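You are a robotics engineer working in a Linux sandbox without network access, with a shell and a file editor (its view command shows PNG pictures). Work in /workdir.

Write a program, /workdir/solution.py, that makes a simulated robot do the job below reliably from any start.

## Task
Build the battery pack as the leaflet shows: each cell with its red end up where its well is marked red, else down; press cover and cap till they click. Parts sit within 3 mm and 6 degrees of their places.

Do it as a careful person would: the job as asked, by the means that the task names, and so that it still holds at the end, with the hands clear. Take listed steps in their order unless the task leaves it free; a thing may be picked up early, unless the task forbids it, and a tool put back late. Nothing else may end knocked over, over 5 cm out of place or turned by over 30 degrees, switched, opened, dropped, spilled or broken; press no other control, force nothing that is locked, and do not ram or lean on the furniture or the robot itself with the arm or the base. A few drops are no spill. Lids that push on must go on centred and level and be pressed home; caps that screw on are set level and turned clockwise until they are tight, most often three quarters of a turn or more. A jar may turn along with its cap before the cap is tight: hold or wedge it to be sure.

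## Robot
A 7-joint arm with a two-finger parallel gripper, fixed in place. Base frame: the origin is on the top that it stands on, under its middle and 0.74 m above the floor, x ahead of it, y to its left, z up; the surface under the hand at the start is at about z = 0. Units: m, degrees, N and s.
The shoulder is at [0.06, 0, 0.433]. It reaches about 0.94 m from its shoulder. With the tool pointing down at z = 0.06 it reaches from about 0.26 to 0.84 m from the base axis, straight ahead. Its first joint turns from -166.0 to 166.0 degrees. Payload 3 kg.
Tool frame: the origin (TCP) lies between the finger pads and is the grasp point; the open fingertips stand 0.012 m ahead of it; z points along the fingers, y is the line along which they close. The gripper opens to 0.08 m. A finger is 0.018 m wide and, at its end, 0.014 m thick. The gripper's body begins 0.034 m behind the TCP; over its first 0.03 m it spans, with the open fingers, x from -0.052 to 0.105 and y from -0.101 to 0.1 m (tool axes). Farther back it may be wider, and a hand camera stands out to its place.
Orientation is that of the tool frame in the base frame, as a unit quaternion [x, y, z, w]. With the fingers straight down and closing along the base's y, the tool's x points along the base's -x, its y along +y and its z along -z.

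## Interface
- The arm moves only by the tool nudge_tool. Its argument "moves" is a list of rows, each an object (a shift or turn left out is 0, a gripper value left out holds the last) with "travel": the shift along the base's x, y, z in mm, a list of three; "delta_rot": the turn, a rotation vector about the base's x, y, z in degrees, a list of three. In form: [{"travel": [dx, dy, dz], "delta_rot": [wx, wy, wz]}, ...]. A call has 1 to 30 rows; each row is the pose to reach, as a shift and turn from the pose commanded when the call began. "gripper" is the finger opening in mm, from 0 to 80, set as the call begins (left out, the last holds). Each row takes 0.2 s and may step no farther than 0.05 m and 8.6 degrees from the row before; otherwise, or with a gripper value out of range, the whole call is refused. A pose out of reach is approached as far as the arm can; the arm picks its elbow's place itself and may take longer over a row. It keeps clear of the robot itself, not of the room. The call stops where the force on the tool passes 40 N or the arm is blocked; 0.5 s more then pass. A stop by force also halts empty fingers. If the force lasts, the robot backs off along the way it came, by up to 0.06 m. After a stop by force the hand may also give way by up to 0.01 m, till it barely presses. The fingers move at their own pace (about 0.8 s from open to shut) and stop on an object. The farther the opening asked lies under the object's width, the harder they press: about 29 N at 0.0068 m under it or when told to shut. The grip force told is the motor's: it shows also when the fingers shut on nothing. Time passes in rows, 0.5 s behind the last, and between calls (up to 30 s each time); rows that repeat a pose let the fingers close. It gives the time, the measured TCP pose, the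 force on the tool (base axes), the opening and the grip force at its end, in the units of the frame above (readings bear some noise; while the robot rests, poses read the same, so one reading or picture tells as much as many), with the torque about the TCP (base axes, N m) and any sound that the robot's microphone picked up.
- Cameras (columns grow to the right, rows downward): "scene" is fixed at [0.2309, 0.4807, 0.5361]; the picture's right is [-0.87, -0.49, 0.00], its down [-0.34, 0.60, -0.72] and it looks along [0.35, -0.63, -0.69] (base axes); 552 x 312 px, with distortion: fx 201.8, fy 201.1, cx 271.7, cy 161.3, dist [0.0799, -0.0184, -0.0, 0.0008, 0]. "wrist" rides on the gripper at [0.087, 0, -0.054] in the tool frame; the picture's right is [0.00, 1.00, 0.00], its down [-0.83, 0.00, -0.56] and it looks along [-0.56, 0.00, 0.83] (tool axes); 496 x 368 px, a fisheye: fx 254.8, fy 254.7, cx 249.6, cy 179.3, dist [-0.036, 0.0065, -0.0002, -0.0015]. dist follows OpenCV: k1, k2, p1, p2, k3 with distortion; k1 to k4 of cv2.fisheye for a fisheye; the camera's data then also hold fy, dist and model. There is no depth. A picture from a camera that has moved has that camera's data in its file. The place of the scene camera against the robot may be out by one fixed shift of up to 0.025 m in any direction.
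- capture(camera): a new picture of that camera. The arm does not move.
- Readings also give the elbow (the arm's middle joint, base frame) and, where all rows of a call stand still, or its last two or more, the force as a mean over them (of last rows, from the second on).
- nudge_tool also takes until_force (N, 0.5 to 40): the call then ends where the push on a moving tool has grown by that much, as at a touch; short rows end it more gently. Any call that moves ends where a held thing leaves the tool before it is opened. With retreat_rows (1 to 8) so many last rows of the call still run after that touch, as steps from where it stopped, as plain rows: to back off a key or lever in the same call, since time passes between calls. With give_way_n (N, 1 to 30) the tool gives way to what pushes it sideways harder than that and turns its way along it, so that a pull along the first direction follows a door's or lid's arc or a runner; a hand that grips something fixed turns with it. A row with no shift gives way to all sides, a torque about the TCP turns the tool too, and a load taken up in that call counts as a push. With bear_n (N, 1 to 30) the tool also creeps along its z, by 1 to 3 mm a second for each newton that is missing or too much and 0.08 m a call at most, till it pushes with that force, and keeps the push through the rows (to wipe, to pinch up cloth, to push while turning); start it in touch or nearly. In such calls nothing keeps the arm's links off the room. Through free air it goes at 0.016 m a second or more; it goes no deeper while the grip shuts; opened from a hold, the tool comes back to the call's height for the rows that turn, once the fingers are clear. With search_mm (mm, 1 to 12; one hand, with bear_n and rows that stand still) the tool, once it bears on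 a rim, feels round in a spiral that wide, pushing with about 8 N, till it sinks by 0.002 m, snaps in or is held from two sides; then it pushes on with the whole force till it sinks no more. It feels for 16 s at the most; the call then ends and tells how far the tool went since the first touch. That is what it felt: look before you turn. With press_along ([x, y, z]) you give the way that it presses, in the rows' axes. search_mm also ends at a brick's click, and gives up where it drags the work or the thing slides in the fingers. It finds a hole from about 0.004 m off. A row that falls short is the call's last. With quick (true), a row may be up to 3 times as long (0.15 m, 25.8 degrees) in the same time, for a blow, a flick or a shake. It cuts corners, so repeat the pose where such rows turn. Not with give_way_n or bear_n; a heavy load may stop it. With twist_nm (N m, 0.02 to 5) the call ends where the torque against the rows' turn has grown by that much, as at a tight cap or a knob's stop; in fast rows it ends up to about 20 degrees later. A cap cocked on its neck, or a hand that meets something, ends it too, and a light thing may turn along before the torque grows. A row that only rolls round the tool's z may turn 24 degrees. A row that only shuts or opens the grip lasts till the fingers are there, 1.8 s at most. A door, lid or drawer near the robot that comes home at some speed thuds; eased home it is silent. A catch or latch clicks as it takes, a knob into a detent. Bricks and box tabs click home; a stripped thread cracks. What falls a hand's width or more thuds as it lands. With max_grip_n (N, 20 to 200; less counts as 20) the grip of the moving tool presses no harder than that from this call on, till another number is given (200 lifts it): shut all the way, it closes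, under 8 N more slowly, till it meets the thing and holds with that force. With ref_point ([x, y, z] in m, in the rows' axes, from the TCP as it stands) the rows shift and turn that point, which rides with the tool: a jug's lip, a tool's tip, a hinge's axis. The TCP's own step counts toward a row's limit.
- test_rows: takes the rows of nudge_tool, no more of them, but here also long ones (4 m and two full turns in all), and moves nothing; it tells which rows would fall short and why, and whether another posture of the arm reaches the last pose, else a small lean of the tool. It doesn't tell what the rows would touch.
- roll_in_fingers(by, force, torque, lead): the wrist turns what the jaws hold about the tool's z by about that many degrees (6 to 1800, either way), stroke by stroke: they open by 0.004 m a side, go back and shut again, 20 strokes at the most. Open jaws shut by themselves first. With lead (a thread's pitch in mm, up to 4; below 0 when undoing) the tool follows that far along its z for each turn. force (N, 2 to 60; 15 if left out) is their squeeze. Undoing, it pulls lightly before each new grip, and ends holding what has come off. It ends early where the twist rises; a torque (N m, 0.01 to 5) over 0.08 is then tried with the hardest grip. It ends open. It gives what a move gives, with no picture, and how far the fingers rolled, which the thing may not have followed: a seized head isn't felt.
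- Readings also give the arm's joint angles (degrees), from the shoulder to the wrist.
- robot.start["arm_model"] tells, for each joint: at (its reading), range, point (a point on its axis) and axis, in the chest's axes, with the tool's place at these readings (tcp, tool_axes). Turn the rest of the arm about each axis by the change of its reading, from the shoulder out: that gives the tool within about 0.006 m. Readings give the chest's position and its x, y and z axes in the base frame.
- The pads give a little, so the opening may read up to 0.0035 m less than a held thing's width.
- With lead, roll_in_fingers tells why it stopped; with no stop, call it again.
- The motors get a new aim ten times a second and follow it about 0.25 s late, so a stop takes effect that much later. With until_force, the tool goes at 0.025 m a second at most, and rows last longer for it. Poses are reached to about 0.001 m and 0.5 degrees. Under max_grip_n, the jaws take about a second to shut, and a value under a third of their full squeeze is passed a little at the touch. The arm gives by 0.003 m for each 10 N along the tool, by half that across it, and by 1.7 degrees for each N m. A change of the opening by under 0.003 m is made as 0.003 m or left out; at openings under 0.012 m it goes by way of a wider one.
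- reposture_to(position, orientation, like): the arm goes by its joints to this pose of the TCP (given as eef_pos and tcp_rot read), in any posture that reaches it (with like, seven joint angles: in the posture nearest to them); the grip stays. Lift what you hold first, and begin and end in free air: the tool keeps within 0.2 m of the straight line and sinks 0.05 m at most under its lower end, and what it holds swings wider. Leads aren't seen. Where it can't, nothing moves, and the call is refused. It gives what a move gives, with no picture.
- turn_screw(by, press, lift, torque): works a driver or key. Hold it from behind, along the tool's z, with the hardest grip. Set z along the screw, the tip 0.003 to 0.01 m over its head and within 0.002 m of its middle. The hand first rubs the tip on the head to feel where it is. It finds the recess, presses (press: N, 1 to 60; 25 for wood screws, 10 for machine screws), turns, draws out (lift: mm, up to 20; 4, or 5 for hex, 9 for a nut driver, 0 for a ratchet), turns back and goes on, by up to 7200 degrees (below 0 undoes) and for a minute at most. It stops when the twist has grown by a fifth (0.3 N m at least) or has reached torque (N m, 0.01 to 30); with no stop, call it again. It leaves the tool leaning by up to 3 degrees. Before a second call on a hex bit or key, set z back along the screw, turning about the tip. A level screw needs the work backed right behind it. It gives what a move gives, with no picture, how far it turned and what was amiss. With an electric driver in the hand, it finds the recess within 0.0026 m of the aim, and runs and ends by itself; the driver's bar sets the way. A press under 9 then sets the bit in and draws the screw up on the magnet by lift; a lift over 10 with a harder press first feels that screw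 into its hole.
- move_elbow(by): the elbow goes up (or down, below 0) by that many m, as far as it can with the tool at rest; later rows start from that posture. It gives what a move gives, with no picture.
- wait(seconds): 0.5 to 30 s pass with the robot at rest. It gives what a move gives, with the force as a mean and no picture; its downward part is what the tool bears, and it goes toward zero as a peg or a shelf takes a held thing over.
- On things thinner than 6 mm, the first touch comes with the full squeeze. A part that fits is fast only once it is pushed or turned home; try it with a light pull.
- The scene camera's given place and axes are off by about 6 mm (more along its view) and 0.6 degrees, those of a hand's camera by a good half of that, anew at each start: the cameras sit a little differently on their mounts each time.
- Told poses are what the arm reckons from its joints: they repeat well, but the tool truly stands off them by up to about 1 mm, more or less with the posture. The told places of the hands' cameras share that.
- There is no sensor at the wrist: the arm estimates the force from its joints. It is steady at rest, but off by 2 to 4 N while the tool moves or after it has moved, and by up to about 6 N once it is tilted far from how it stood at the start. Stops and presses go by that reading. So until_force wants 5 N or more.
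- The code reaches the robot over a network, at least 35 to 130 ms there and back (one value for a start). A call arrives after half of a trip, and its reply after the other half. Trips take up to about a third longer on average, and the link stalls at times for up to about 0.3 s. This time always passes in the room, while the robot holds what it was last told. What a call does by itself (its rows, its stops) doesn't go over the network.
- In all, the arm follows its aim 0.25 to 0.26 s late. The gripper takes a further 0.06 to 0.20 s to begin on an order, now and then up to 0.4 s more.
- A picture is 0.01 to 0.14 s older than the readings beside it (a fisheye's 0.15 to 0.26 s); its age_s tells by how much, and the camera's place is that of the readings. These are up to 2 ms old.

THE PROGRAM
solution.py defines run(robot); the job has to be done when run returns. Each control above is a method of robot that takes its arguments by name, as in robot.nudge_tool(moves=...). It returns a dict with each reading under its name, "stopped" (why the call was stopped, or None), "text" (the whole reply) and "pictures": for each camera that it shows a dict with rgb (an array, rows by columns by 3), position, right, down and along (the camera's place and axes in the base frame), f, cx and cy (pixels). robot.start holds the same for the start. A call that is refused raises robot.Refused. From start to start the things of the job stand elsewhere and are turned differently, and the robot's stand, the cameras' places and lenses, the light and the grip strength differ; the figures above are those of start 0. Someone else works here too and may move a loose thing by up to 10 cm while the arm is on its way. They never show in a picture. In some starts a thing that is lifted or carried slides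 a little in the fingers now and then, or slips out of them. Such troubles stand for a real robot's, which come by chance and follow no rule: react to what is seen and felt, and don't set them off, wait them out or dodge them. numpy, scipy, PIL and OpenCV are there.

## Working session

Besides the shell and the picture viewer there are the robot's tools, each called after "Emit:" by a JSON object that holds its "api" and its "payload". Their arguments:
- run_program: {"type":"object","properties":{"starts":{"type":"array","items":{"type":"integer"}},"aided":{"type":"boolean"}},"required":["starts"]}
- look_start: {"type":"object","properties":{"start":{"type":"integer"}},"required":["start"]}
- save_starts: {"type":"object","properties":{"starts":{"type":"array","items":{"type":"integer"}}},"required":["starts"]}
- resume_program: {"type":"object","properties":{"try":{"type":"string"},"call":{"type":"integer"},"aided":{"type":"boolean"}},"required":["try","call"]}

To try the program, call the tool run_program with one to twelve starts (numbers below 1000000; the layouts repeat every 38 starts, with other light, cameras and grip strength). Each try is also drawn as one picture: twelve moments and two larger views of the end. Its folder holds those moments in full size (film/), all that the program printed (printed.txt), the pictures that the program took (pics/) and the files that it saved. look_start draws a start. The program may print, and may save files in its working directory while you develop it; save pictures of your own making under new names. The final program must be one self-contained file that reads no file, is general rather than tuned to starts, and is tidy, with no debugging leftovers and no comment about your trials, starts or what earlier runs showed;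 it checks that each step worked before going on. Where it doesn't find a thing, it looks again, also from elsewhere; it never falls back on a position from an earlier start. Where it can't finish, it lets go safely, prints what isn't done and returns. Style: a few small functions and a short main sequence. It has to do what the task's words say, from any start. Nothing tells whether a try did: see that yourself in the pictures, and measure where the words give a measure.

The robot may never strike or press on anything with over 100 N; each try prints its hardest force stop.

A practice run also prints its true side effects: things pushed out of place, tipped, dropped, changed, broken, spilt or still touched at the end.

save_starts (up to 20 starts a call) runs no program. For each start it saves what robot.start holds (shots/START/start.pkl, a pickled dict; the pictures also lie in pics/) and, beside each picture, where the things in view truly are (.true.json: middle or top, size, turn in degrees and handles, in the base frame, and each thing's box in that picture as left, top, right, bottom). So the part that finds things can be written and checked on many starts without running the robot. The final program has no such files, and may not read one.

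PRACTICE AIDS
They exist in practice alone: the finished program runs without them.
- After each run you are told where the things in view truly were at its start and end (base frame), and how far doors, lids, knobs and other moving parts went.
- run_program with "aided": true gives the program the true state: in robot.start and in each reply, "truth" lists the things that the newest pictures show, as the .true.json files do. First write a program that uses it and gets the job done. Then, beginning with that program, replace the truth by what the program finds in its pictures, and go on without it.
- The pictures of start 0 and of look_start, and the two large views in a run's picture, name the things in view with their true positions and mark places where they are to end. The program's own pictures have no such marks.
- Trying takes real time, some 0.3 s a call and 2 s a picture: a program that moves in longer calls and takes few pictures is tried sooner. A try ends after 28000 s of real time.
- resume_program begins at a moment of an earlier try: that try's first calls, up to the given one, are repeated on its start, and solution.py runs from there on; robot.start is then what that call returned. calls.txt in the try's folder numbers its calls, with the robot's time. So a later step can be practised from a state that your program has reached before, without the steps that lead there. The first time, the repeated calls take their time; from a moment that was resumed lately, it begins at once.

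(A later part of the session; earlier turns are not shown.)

```bash
cd /workdir && ls && ls src runs && cat src/a_geom.py && cat src/b_parts.py
```

```text
M1.pkl
dv.py
explore_lib.py
m2.py
meas.pkl
meas.py
meas2.py
meas3.py
mont.py
pics
runs
shots
solution.py
src
start0
summ.py
t1.py
t2.py
t3.py
t4.py
t5.py
v
vis0.py
runs:
002_start1
004_start1
005_start1
006_start1
007_start1

src:
a_geom.py
b_parts.py
c_vision.py
geom.py
proto.py
import itertools
from dataclasses import dataclass

import cv2
import numpy as np
from scipy.ndimage import gaussian_filter1d, maximum_filter
from scipy.spatial.transform import Rotation

MM = 0.001
DEG = np.pi / 180
inv = np.linalg.inv
norm = np.linalg.norm


# ---------------------------------------------------------------- geometry

def pose(x=0.0, y=0.0, z=0.0, yaw=0.0, pitch=0.0, roll=0.0):
    T = np.eye(4)
    T[:3, :3] = Rotation.from_euler("ZYX", [yaw, pitch, roll]).as_matrix()
    T[:3, 3] = x, y, z
    return T


def numbers(T):
    """The arguments of pose() that give T."""
    return np.r_[T[:3, 3], Rotation.from_matrix(T[:3, :3]).as_euler("ZYX")]


def apply(T, points):
    return points @ T[:3, :3].T + T[:3, 3]


def raised(T, height):
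    return pose(z=height) @ T


def apart(A, B):
    """The level distance between two poses."""
    return norm(A[:2, 3] - B[:2, 3])


def wrap(angle):
    return (angle + np.pi) % (2 * np.pi) - np.pi


def box(x, y, z):
    """A solid, from its spans in mm: the pose of its middle and its half sizes."""
    spans = np.array([x, y, z]) * MM
    return pose(*spans.mean(1)), abs(spans[:, 1] - spans[:, 0]) / 2


def moved(T, solids):
    return [(T @ middle, half) for middle, half in solids]


def hidden(points, eye, solids):
    """Which points lie behind a solid, seen from the eye."""
    behind = np.zeros(len(points), bool)
    for middle, half in solids:
        a, b = apply(inv(middle), eye), apply(inv(middle), points)
        t = (np.array([-half, half])[:, None] - a) / (b - a + 1e-12)
        enter, leave = t.min(0).max(1), t.max(0).min(1)
        behind |= (enter < leave) & (enter < 0.99) & (leave > 0)
    return behind


def gap(points, solids):
    """The least distance from the points to the solids; below zero inside one."""
    least = 1.0
    for middle, half in solids:
        d = abs(apply(inv(middle), points)) - half
        least = min(least, (norm(np.maximum(d, 0), axis=1) + np.minimum(d.max(1), 0)).min())
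    return least


def lattice(solids, step=0.01):
    """Points that fill the solids."""
    return np.concatenate([
        apply(middle, np.array(list(itertools.product(*[np.linspace(-h, h, int(2 * h / step) + 2) for h in half]))))
        for middle, half in solids])


# ---------------------------------------------------------------- the parts

# A tint is a mix of red, green and blue that is higher inside an outline than outside it.
BRIGHT = np.full(3, 1 / 3)
RED = np.array([1, -1, 0])
ORANGE = np.array([1, -0.5, -0.3])
WARM = np.array([1, 0, -1])
NOT_GREEN = np.array([0.6, -1, 0.5])


def loop(x, y, z, length, width, radius, tint):
    """Edge points round a level, rounded rectangle (mm); each has a place, a normal, a tangent and a tint."""
    angle = (np.arange(65) + 0.5) * np.pi / 32
    ring = np.c_[np.cos(angle), np.sin(angle)]
    line = np.sign(ring) * [length / 2 - radius, width / 2 - radius] + radius * ring
    arc = np.r_[0, np.cumsum(norm(np.diff(line, axis=0), axis=1))]
    at = np.linspace(0, arc[-1], int(2.5 * arc[-1] ** 0.6), endpoint=False)
    xy, out = (np.c_[np.interp(at, arc, v[:, 0]), np.interp(at, arc, v[:, 1]), 0 * at] for v in (line, ring))
    return np.stack([(xy + [x, y, z]) * MM, out, np.cross([0, 0, 1], out), 0 * out + tint], 1)


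def disc(x, y, z, radius, tint):
    return loop(x, y, z, 2 * radius, 2 * radius, radius, tint)


@dataclass(eq=False)
class Part:
    """A part in its own frame: the origin is under its middle, x points to the latch end."""
    name: str
    marks: list         # flat outlines: holes, labels, contacts
    prisms: list        # the outline of a top, and the heights (mm) at which its wall ends or changes colour
    solids: list
    turns: int          # in how many turns it looks the same; 0 if round
    grip: tuple = ()    # where the TCP takes it: x, z, and the width there (mm)
    entry: float = 0    # how far above its seat it first meets the pack (m)

    def outline(self, eye):
        """The marks, and the silhouette as seen from the eye, which has no tint."""
        edges = list(self.marks)
        for top, feet in self.prisms:
            top = top * [[1], [1], [1], [0]]
            facing = ((eye - top[:, 0]) * top[:, 1]).sum(1) > 0
            edges.append(top[~facing])
            for foot in feet:
                edges.append(top[facing])
                edges[-1][:, 0, 2] = foot * MM
            for corner in top[facing != np.roll(facing, 1)]:
                heights = np.arange(feet[-1] * MM + 0.003, corner[0, 2] - 0.002, 0.003)
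                edges.append(np.tile(corner, (len(heights), 1, 1)))
                edges[-1][:, 0, 2], edges[-1][:, 2] = heights, [0, 0, 1]
        return np.concatenate(edges)


WELLS = [(x, y) for x in (-39, -13, 13, 39) for y in (-13, 13)]
FLOOR, RIM, CELL_HEIGHT = 14.3 * MM, 32 * MM, 43 * MM

CASE = Part("case",
            [disc(x, y, FLOOR / MM, 9, np.array([1, -0.3, 0])) for x, y in WELLS] + [loop(0, 0, 20, 163.4, 103.3, 6, RED)],
            [(loop(0, 0, RIM / MM, 118, 66, 8.5, -WARM), [20])],
            [box((-82, 82), (-52, 52), (0, 13))], 2)
SPACER = Part("spacer",
              [disc(x, y, 30.2, 11.65, -BRIGHT) for x, y in WELLS],
              [(loop(0, 0, 30.2, 109.7, 57.7, 7.4, BRIGHT), [0])],
              [box((-53, 53), (-27, 27), (1, 29))] + [box((x - 2.5, x + 2.5), (-2.5, 2.5), (29, 51)) for x in (-26, 0, 26)],
              2, (0, 32, 58), RIM - FLOOR)
RED_CELL = Part("red-up cell",
                [disc(0, 0, 43, 4.2, -RED)], [(disc(0, 0, 42.2, 11, RED), [36, 0.8])],
                [box((-8, 8), (-8, 8), (1, 42))], 0, (0, 43, 22), 30 * MM)
WHITE_CELL = Part("white-up cell",
                  [disc(0, 0, 43, 9.6, NOT_GREEN)], [(disc(0, 0, 42.2, 11, np.zeros(3)), [7, 0.8])],
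                  RED_CELL.solids, 0, (0, 43, 22), 30 * MM)
BOARD = Part("link board",
             [disc(x, 0, 2.4, 2.7, -ORANGE) for x in (-26, 0)]
             + [loop(x, y, 2.4, 24.2, 8.2, 0.3, -WARM) for x in (-26, 1) for y in (-15, 15)]
             + [loop(x, 0, 46.2, 4.2, 12.2, 0.3, WARM) for x in (21, 31)],
             [(loop(0, 0, 2.4, 104.2, 52.2, 8.6, RED), [0])],
             [box((-50, 50), (-24, 24), (0.5, 1.5)), box((15, 37), (-9.5, 9.5), (2, 45))], 1, (26, 42, 18), 8 * MM)
COVER = Part("cover",
             [loop(-25.2, 0, 38.7, 50.3, 40.3, 0.3, BRIGHT), loop(26, 0, 71.8, 25.8, 21.8, 0.3, -BRIGHT)],
             [(loop(0, 0, 38.7, 118, 66, 8.6, NOT_GREEN), [0]), (loop(26, 0, 71.8, 33.8, 29.7, 5.7, BRIGHT), [38.7])],
             [box((-56, 56), (-30, 30), (1, 38)), box((10.5, 41.5), (-13, 13), (38, 71))], 1, (26, 68, 30), 72 * MM)
CAP = Part("cap", [], [(loop(0, 0, 14.8, 41, 37, 8.1, ORANGE), [0])],
           [box((-18, 18), (-16, 16), (1, 14))], 2, (0, 15, 37), 12 * MM)
```

```bash
cd /workdir && cat src/c_vision.py && cat dv.py m2.py summ.py
```

```text
# ---------------------------------------------------------------- seeing

class View:
    """A picture of the hand's camera, with the tool's pose and the camera's mount."""

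    def __init__(self, picture, tool, mount, opening):
        self.lens, self.tool, self.camera = picture, tool, tool @ mount
        self.rgb = cv2.GaussianBlur(picture["rgb"].astype(np.float32), (0, 0), 0.6)
        self.fingers = moved(tool, fingers(opening))

    def pixels(self, points):
        """Projects points of the camera's frame through the fisheye."""
        r = np.hypot(points[..., 0], points[..., 1]) + 1e-12
        angle = np.arctan2(r, points[..., 2])
        scale = angle * np.polyval([*self.lens["dist"][3::-1], 1], angle ** 2) / r
        lens = self.lens
        return points[..., :2] * scale[..., None] * [lens["f"], lens["fy"]] + [lens["cx"], lens["cy"]]

    def sample(self, uv):
        return cv2.remap(self.rgb, uv.astype(np.float32), None, cv2.INTER_CUBIC, borderMode=cv2.BORDER_REPLICATE)

    def shows(self, points, solids=()):
        """Which points are inside the picture and not covered by the hand or the solids."""
        uv, (h, w) = self.pixels(apply(inv(self.camera), points)), self.rgb.shape[:2]
        framed = (uv[:, 1] > 4) & (uv[:, 1] < 0.86 * h) & (norm(uv - [w / 2, h / 2], axis=1) < 0.48 * w)
        return framed & ~hidden(points, self.camera[:3, 3], self.fingers + list(solids))

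    def colours(self, points):
        """The colours at a grid of points."""
        return self.sample(self.pixels(apply(inv(self.camera), points)))

    def edges(self, outline, T, span):
        """Seeks each point's edge within span pixels (T: the part in the camera's frame).

        Gives where it lies, the way across it, and how much it is to be trusted."""
        point, out, along, tint = outline.transpose(1, 0, 2)
        uv, outer, ahead = (self.pixels(apply(T, point + 1e-4 * way)) for way in (0, out, along))
        across = (ahead - uv) @ [[0, -1], [1, 0]]
        across *= np.where(((outer - uv) * across).sum(1) < 0, -1, 1)[:, None] / (norm(across, axis=1)[:, None] + 1e-12)
        steps = np.arange(-span - 2, span + 2.01, 0.25)
        rise = 4 * gaussian_filter1d(self.sample(uv[:, None] + steps[:, None] * across[:, None]), 2, 1, 1)[:, 7:-7]
        fall = np.where(tint.any(1)[:, None], -(rise * tint[:, None]).sum(2), 0.6 * norm(rise, axis=2))
        peaks = fall[:, 1:-1] * (fall[:, 1:-1] >= np.maximum(fall[:, :-2], fall[:, 2:]))
        best = (peaks * np.exp(-0.7 * (steps[8:-8] / span) ** 2)).argmax(1)
        a, b, c = (fall[np.arange(len(uv)), best + k] for k in range(3))
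        shift = steps[best + 8] + 0.125 * np.clip((a - c) / (a - 2 * b + c - 1e-9), -1, 1)
        return uv + shift[:, None] * across, across, np.clip((peaks[np.arange(len(uv)), best] - 2) / 3, 0, 1)


def adjust(part, views, place, leeway, spans, others=()):
    """Fits numbers x, each within about its leeway of zero, so that the part's edges meet those in the views.

    place(x, view) is the part's pose in the camera's frame. Gives x and the share of edges that were met."""
    stiffness = (np.array(leeway) + 1e-9) ** -2.0
    x = np.zeros(len(leeway))
    for span in spans:
        errors, slopes, trust = [], [], []
        for view in views:
            T, *nudged = (place(x + 1e-5 * e, view) for e in np.eye(len(x) + 1, len(x), -1))
            outline = part.outline(inv(T)[:3, 3])
            at = view.camera @ T
            outline = outline[view.shows(apply(at, outline[:, 0]), moved(at, part.solids) + list(others))]
            if len(outline):
                goal, across, weight = view.edges(outline, T, span)
                off = np.array([((view.pixels(apply(A, outline[:, 0])) - goal) * across).sum(1) for A in [T] + nudged])
                errors.append(off[0]), slopes.append((off[1:] - off[0]).T / 1e-5), trust.append(weight)
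        if not errors:
            return x, 0.0
        e, J, trust = np.concatenate(errors), np.concatenate(slopes), np.concatenate(trust)
        step = np.zeros(len(x))
        for scale in np.geomspace(span, max(0.6, span / 4), 8):
            w = trust / (1 + ((e + J @ step) / scale) ** 2) ** 2
            step = -np.linalg.solve(J.T * w @ J + np.diag(stiffness), J.T * w @ e + stiffness * x)
        x = x + step
    return x, trust[abs(e + J @ step) < 0.7].sum() / max(len(e), 30)


LEVEL = np.array([0.02, 0.02, 0, 0.2, 0, 0])
UPRIGHT = np.array([0.02, 0.02, 0.01, 0.2, 0, 0])
FREE = np.array([0.02, 0.02, 0.01, 0.2, 0.2, 0.2])


def fit(part, T, views, leeway=LEVEL, spans=(6, 4, 3, 2, 2), others=()):
    """Refines a part's pose. Gives the pose and how well it matches, from 0 to 1."""
    leeway = leeway * [1, 1, 1, part.turns > 0, 1, 1]
    x, match = adjust(part, views, lambda x, view: inv(view.camera) @ T @ pose(*x), leeway, spans, others)
    return T @ pose(*x), match


PITCH = 2 * MM


def plan_view(view, grid):
    """A view laid flat on a grid of points: its log colours, and how much each point counts."""
    points = grid.reshape(-1, 3)
    to_eye = view.camera[:3, 3] - points
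    weight = view.shows(points) * to_eye[:, 2] / norm(to_eye, axis=1) ** 3
    return np.log(np.maximum(view.colours(grid), 0) + 10), weight.reshape(grid.shape[:2]).astype(np.float32)


def level_grid(centre, reach):
    line = np.arange(-reach, reach + PITCH / 2, PITCH)
    x, y = np.meshgrid(line, line)
    return np.stack([x, y, 0 * x], -1) + centre


def scan(part, views, centre, reach, count):
    """The likeliest poses of a part that stands at the height of centre, within reach of it."""
    grid = level_grid(centre, reach)
    edges = np.concatenate(part.marks + [top for top, _ in part.prisms if top[0, 3].any()])
    layers = []
    for z in np.unique(edges[:, 0, 2]):
        flats = [plan_view(view, grid + [0, 0, z]) for view in views]
        total = sum(weight for _, weight in flats) + 1
        for tint in np.unique(edges[edges[:, 0, 2] == z, 3], axis=0):
            slope = 0
            for colours, weight in flats:
                g = np.stack([cv2.Sobel(colours @ tint.astype(np.float32), -1, *d) / 8 for d in ((1, 0), (0, 1))])
                slope = slope + weight * g / np.sqrt((g ** 2).sum(0) + 0.07 ** 2)
            layers.append((edges[(edges[:, 0, 2] == z) & (edges[:, 3] == tint).all(1)], slope / total))
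    yaws = np.arange(0, 360 / part.turns, 4) * DEG if part.turns else np.zeros(1)
    score = np.zeros((len(yaws),) + grid.shape[:2], np.float32)
    margin, size = 60, len(grid)
    for layer, slope in layers:
        slope = np.pad(slope, ((0, 0), (margin, margin), (margin, margin)))
        for sheet, yaw in zip(score, yaws):
            shifts = np.rint(apply(pose(yaw=yaw), layer[:, 0])[:, :2] / PITCH).astype(int) + margin
            for (u, v), (nx, ny, _) in zip(shifts, apply(pose(yaw=yaw), layer[:, 1]).tolist()):
                sheet -= nx * slope[0, v:v + size, u:u + size] + ny * slope[1, v:v + size, u:u + size]
    top = score.max(0) / len(edges)
    rows, cols = np.nonzero(top == maximum_filter(top, 11))
    order = np.argsort(-top[rows, cols])[:count]
    return [(pose(*grid[r, c], yaws[score[:, r, c].argmax()]), top[r, c]) for r, c in zip(rows[order], cols[order])]


DOWN = np.diag([-1.0, 1, -1, 1])


def fingers(opening):
    """The fingers as solids in the tool's frame."""
    half = opening / MM / 2
    return [solid for s in (-1, 1) for solid in (box((-9.5, 9.5), (s * half, s * (half + 15)), (-12, 12.5)),
                                                 box((-11, 11), (s * (half + 4), s * (half + 28)), (-40, -12)))]


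import sys,pickle,time
for f in ('a_geom','b_parts','c_vision'): exec(open(f'/workdir/src/{f}.py').read())
from m2 import mont
def fmt(T,k=1): n=numbers(T); return np.r_[n[:3]/MM,n[3:]/DEG].round(k).tolist()
NOM=np.eye(4); NOM[:3,:3]=Rotation.from_matrix(np.array([[0,1,0],[-0.8264,0,-0.5631],[-0.5631,0,0.8264]]).T).as_matrix(); NOM[:3,3]=.087,0,-.054
def views(run,mount=None):
    L=pickle.load(open(f'/workdir/runs/{run}/log.pkl','rb')); out=[]
    for tag,pic,tool,w,m,truth,t in L:
        v=View(pic,tool,m if mount is None else mount,w); v.tag=tag; v.w=w; v.truth=truth; v.t=t; out.append(v)
    return out
def startview(s):
    d=pickle.load(open(f'/workdir/shots/{s}/start.pkl','rb')); T=pose(*d['eef_pos']); T[:3,:3]=Rotation.from_quat(d['tcp_rot']).as_matrix()
    return View(d['pictures']['wrist'],T,NOM,.08)
def draw(v,items=(),sc=2,crop=None):
    im=cv2.resize(v.lens['rgb'][:,:,::-1],None,fx=sc,fy=sc,interpolation=cv2.INTER_CUBIC)
    for part,T in items:
        o=part.outline((inv(T)@v.camera)[:3,3]); P=apply(T,o[:,0]); P=P[v.shows(P,moved(T,part.solids))]
        for u in v.pixels(apply(inv(v.camera),P)): cv2.circle(im,tuple(((u+.5)*sc-.5).round().astype(int)),1,(255,255,0),-1)
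    if crop: im=im[int(crop[1]*sc):int(crop[3]*sc),int(crop[0]*sc):int(crop[2]*sc)]
    return im
import sys,cv2,numpy as np
def mont(ims,nc,sc=1,out='v/m.png',labels=None):
    o=[]
    for i,im in enumerate(ims):
        im=cv2.resize(im,None,fx=sc,fy=sc,interpolation=cv2.INTER_CUBIC) if sc!=1 else im.copy()
        if labels: cv2.putText(im,str(labels[i]),(5,18),0,0.55,(0,255,255),2)
        o.append(im)
    H=max(i.shape[0] for i in o);W=max(i.shape[1] for i in o)
    o=[cv2.copyMakeBorder(i,0,H-i.shape[0],0,W-i.shape[1],0) for i in o]
    while len(o)%nc: o.append(o[0]*0)
    cv2.imwrite(out,np.vstack([np.hstack(o[i:i+nc]) for i in range(0,len(o),nc)]))
if __name__=='__main__':
    fs=sys.argv[3:]
    mont([cv2.imread(f) for f in fs],int(sys.argv[2]),float(sys.argv[1]),labels=[f.split('/')[-1] for f in fs])
import json,pickle,sys,numpy as np
def things(s):
    th={}
    for c in ('scene','wrist'):
        for t in json.load(open(f'shots/{s}/pics/000_{c}.true.json'))['things']:
            th[(t['name'],tuple(t['centre']))]=t
    return list(th.values())
if __name__=='__main__':
  names=set()
  for s in range(38):
    th=things(s)
    names|={t['name'] for t in th}
    def f(n):
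        return ' '.join('(%.2f,%.2f,%d)'%(t['centre'][0],t['centre'][1],t['yaw']) for t in th if t['name']==n)
    c=[t for t in th if t['name']=='battery cell']
    r=[np.hypot(*t['centre'][:2]) for t in th if 'leaf' not in t['name']]
    print(s,'case',f('battery case'),'lf',f('battery pack leaflet'),'n',len(c),'red',sum(t['tilt']==0 for t in c),'loose',sum(t['centre'][2]<.025 for t in c),'loosewhite',sum(t['centre'][2]<.025 and t['tilt']!=0 for t in c),'r %.2f-%.2f'%(min(r),max(r)), 'cov r',['%.2f'%np.hypot(*t['centre'][:2]) for t in th if 'cover' in t['name']], {t['tilt'] for t in th})
  print(names)
```

```bash
cd /workdir && cat src/proto.py && cat t5.py
```

```text
import pickle
DOWN = np.diag([-1.0, 1, -1, 1])
def fingers(opening):
    h=opening/MM/2
    return [box((-10,10),(s*(h-.5),s*(h+16)),(-40,12.5)) for s in (-1,1)]
class Arm:
    def __init__(s,robot):
        s.robot=robot; s.state=robot.start; s.aim=s.pose; s.mount=np.eye(4); s.log=[]; s.truth=robot.start.get('truth')
    @property
    def pose(s):
        T=pose(*s.state['eef_pos']); T[:3,:3]=Rotation.from_quat(s.state['tcp_rot']).as_matrix(); return T
    def wrist(s,goal):
        a,b=numbers(s.pose@DOWN),numbers(goal@DOWN)
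        az=wrap(np.arctan2(b[1],b[0]-.06)-np.arctan2(a[1],a[0]-.06))
        q=s.state['joint angles'][6]*DEG+45*DEG
        new=wrap(q+az-(b[3]-a[3]))
        return new, q+az-new
    def rows(s,goal):
        a,b=numbers(s.aim@DOWN),numbers(goal@DOWN)
        d=b-a; turn=s.wrist(goal)[1]; d[3]=turn+wrap(d[3]-turn)
        n=int(max(norm(d[:3])/.045,norm(d[3:])/(8*DEG)))+1
        return [pose(*(a+d*k/n))@DOWN for k in range(1,n+1)]
    def rel(s,path):
        return [dict(travel=((T-s.aim)[:3,3]/MM).tolist(),delta_rot=Rotation.from_matrix((T@inv(s.aim))[:3,:3]).as_rotvec(degrees=True).tolist()) for T in path]
    def move(s,goal,rest=0,**o):
        path=s.rows(goal)+[goal]*rest
        for i in range(0,len(path),20):
            s.state=s.robot.nudge_tool(moves=s.rel(path[i:i+20]),**o); s.aim=path[i:i+20][-1]
            extra={k:v for k,v in s.state.items() if k not in ('stopped','text','time','eef_pos','tcp_rot','wrist_force','wrist_torque','gripper_width','finger_force','joint angles','elbow','chest position','chest axes','truth','pictures',"joints allow a turn about the tool's z of")}
            extra={k:v for k,v in extra.items() if 'mean' not in k}
            if s.state['stopped'] or extra or o: print('   mv',s.state['time'],o,'err',((s.pose-s.aim)[:3,3]/MM).round(1),s.state['stopped'],extra,s.state['wrist_force'],s.state['gripper_width'],s.state['finger_force'])
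            if s.state['stopped'] or 'bear_n' in o: s.aim=s.pose; return not s.state['stopped']
        return True
    def reach(s,goal):
        return 'would fall short' not in s.robot.test_rows(moves=s.rel(s.rows(goal)[:22]))
    def grip(s,mm): s.move(s.aim,rest=1,gripper=mm)
    def look(s,tag=''):
        r=s.robot.capture(camera='wrist'); s.truth=r.get('truth')
        s.log.append((tag,r['pictures']['wrist'],s.pose,s.state['gripper_width'],s.mount,s.truth,s.state['time']))
        return View(r['pictures']['wrist'],s.mount,moved(s.pose,fingers(s.state['gripper_width'])))
    def travel(s,goal,z=.15):
        z=max(z,goal[2,3])
        if s.aim[2,3]<z-.001: s.move(raised(s.aim,z-s.aim[2,3]))
        if z>goal[2,3]+.001: s.move(raised(goal,z-goal[2,3]))
        s.move(goal,rest=2)
def fmt(T): n=numbers(T); return np.r_[n[:3]/MM,n[3:]/DEG].round(1).tolist()
FLAT=[.02,.02,0,.2,0,0]
def run(robot):
    arm=Arm(robot)
    try: job(arm)
    finally: pickle.dump(arm.log,open('log.pkl','wb'))
def job(arm):
    tr=arm.truth; 
    th=[t for c in tr.values() for t in (c['things'] if isinstance(c,dict) else c)] if isinstance(tr,dict) else tr
    th=list({(t['name'],tuple(t['centre'])):t for t in th}.values())
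    def P(t): return pose(t['centre'][0],t['centre'][1],t['foot_top_z'][0],t['yaw']*DEG)
    get=lambda n:[t for t in th if t['name']==n]
    c=get('battery case')[0]; case=raised(P(c),-.01)@pose(-.0025)
    az=np.arctan2(case[1,3],case[0,3]-.06)
    views=[]
    for yaw,z,back,tilt in ((-45,.16,.0,0),(45,.14,-.02,-20),(135,.11,.03,0),(45,.09,.03,0)):
        arm.travel(pose(case[0,3],case[1,3],z,az+yaw*DEG)@pose(back,0,0,0,-tilt*DEG)@DOWN,.1); views.append(arm.look('calib'))
    x,sc=solve(CASE,views,lambda x,v:inv(v.told@pose(*x[:6]))@case@pose(*x[6:]),[.01]*3+[.02]*3+[.02,.02,.002,.2],(12,8,5,3,2,2),lambda T:[])
    arm.mount=pose(*x[:6]); case=case@pose(*x[6:]); print('mount',fmt(arm.mount),'case',fmt(case),sc)
    for dx,dy in ((-.2,.08),(-.2,-.1),(.17,-.1),(.17,.06)):
        p=apply(case,np.array([dx,dy,.27])); a=np.arctan2(p[1],p[0]-.06)
        r=np.hypot(p[0]-.06,p[1]); r=np.clip(r,.33,.6)
        arm.travel(pose(.06+r*np.cos(a),r*np.sin(a),.27,a,20*DEG)@DOWN); arm.look('survey')
    def pick(name,model,T,grasps,width,own=(),z=0):
        def cost(G,dest): return abs(arm.wrist(T@G)[0])+(abs(arm.wrist(dest@G)[0]) if dest is not None else 0)
        G=min(grasps[0],key=lambda G:cost(G,grasps[1]))
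        arm.move(arm.aim,gripper=min(80,width+18))
        arm.travel(raised(T@G,.07)); v=arm.look(name+' far'); T,s1=fit(model,T,[v],FLAT,own=own)
        arm.move(raised(T@G,.025),rest=2); v=arm.look(name+' near'); T2,s2=fit(model,T,[v],FLAT,(4,3,2,2),own=own)
        print(name,fmt(T),round(s1,2),fmt(T2),round(s2,2))
        if name in('red','white'): T2=pose(*T2[:3,3],numbers(T)[3])
        arm.move(T2@G,until_force=10); arm.grip(0)
        H=inv(arm.pose)@T2; print(' held',fmt(DOWN@H)); H[1,3]=0
        arm.look(name+' gripped')
        return H
    def put(name,H,target,entry,depth,width,hover=.015,force=10,click=False):
        arm.travel(raised(target@inv(H),entry+hover),.17 if name in('board','cover','cap') else .14); arm.look(name+' hover')
        goal=target@inv(H)
        arm.move(raised(goal,entry+.003),rest=1); print(' err',((arm.pose-arm.aim)[:3,3]/MM).round(1),arm.state['gripper_width'])
        ok=arm.move(raised(goal,depth),until_force=force)
        left=arm.pose[2,3]-goal[2,3]; print(' left',round(left/MM,1))
        if left>entry-.003 and not click:
            arm.move(arm.aim,rest=1,bear_n=10,search_mm=3); print(' left',round((arm.pose[2,3]-goal[2,3])/MM,1))
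        if click:
            arm.move(arm.aim,rest=1,bear_n=30,search_mm=3); print(' left',round((arm.pose[2,3]-goal[2,3])/MM,1))
        arm.look(name+' down')
        arm.grip(width+7); arm.move(raised(arm.aim,.05),rest=2); return arm.look(name+' after')
    def grasps(x,z,n,dest=None): return [pose(x*MM,0,z*MM,k*2*np.pi/n)@DOWN for k in range(n)],dest
    seat=raised(case,.014)
    H=pick('spacer',SPACER,P(get('cell spacer')[0]),grasps(0,32,2),58)
    tg=min([seat,seat@pose(yaw=np.pi)],key=lambda T:abs(arm.wrist(T@inv(H))[0]))
    v=put('spacer',H,tg,.018,-.002,58)
    sp,sc=fit(SPACER,seat,[v],FLAT); print('spacer in',fmt(inv(seat)@sp),sc,fmt(inv(seat)@fit(SPACER,seat,[v],[.01,.01,.01,.1,0,0])[0]))
    cells=get('battery cell'); filled=[]
    for red in (True,False):
        ws=[w for w in WELLS if ((w[0]+39)//26+(w[1]>0))%2==red]
        for t,w in zip([t for t in cells if (t['tilt']==0)==red],ws):
            name='red' if red else 'white'
            H=pick(name,REDCELL if red else WHITECELL,P(t),grasps(0,44,12),22)
            tg=min([sp@pose(w[0]*MM,w[1]*MM,0,k*np.pi/2+np.arctan2(H[1,0],-H[0,0])*-1*0)@pose(yaw=-numbers(DOWN@H)[3]*-1) for k in range(4)],key=lambda T:abs(arm.wrist(T@inv(H))[0]))
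            v=put(name,H,tg,.030,0 if red else .013,22)
            filled.append(box((w[0]-10,w[0]+10),(w[1]-10,w[1]+10),(30,43),sp))
            sp,sc=fit(SPACER,sp,[v],FLAT,(3,2,2),others=filled); print('spacer in',fmt(inv(seat)@sp),round(sc,2))
    dest=raised(sp,.043)
    H=pick('board',BOARD,P(get('link board')[0]),grasps(26,42,2,dest),18,[box((16,36),(-9,9),(2,45))])
    put('board',H,dest,.008,-.002,18,force=8)
    dest=raised(case,.032)
    H=pick('cover',COVER,P(get('battery cover')[0]),grasps(26,68,2,dest),30,[box((10,42),(-14,14),(38,70))])
    put('cover',H,dest,.072,-.002,30,click=True)
    dest=case@pose(.026,0,.092)
    H=pick('cap',CAP,P(get('terminal cap')[0]),grasps(0,15,2),37)
    tg=min([dest,dest@pose(yaw=np.pi)],key=lambda T:abs(arm.wrist(T@inv(H))[0]))
    put('cap',H,tg,.012,-.002,37,click=True)
    arm.move(raised(arm.aim,.08),rest=2); arm.look('end')
from dv import *
V=views('006_start1',NOM)
case=pose(.4605,.2)
for tags in (('calib',),('calib','survey')):
    x,sc=adjust(CASE,[v for v in V if v.tag in tags],lambda x,v:inv(v.camera@pose(*x[:6]))@case@pose(*x[6:]),[.01]*3+[.02]*3+[.02,.02,.002,.2],(12,8,5,3,2,2))
    print(fmt(pose(*x[:6]),2),fmt(case@pose(*x[6:]),2),sc)
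M=NOM@pose(*x[:6]); pickle.dump(M,open('M1.pkl','wb')); V=views('006_start1',M)
S=[v for v in V if v.tag=='survey']
for p in (CASE,SPACER,RED_CELL,WHITE_CELL,BOARD,COVER,CAP):
    t=time.process_time(); c=scan(p,S,np.array([.46,.2,0.0025 if not p.turns else 0]),.45,7 if not p.turns else 3); print(p.name,round(time.process_time()-t,1),'s')
    for T,s in c:
        T2,m=fit(p,T,S,LEVEL if p.turns else UPRIGHT,(3,2,2)); print('   ',fmt(T)[:4],round(float(s),2),fmt(T2)[:4],round(m,2))
mont([draw(v,[],1) for v in S],4)
```

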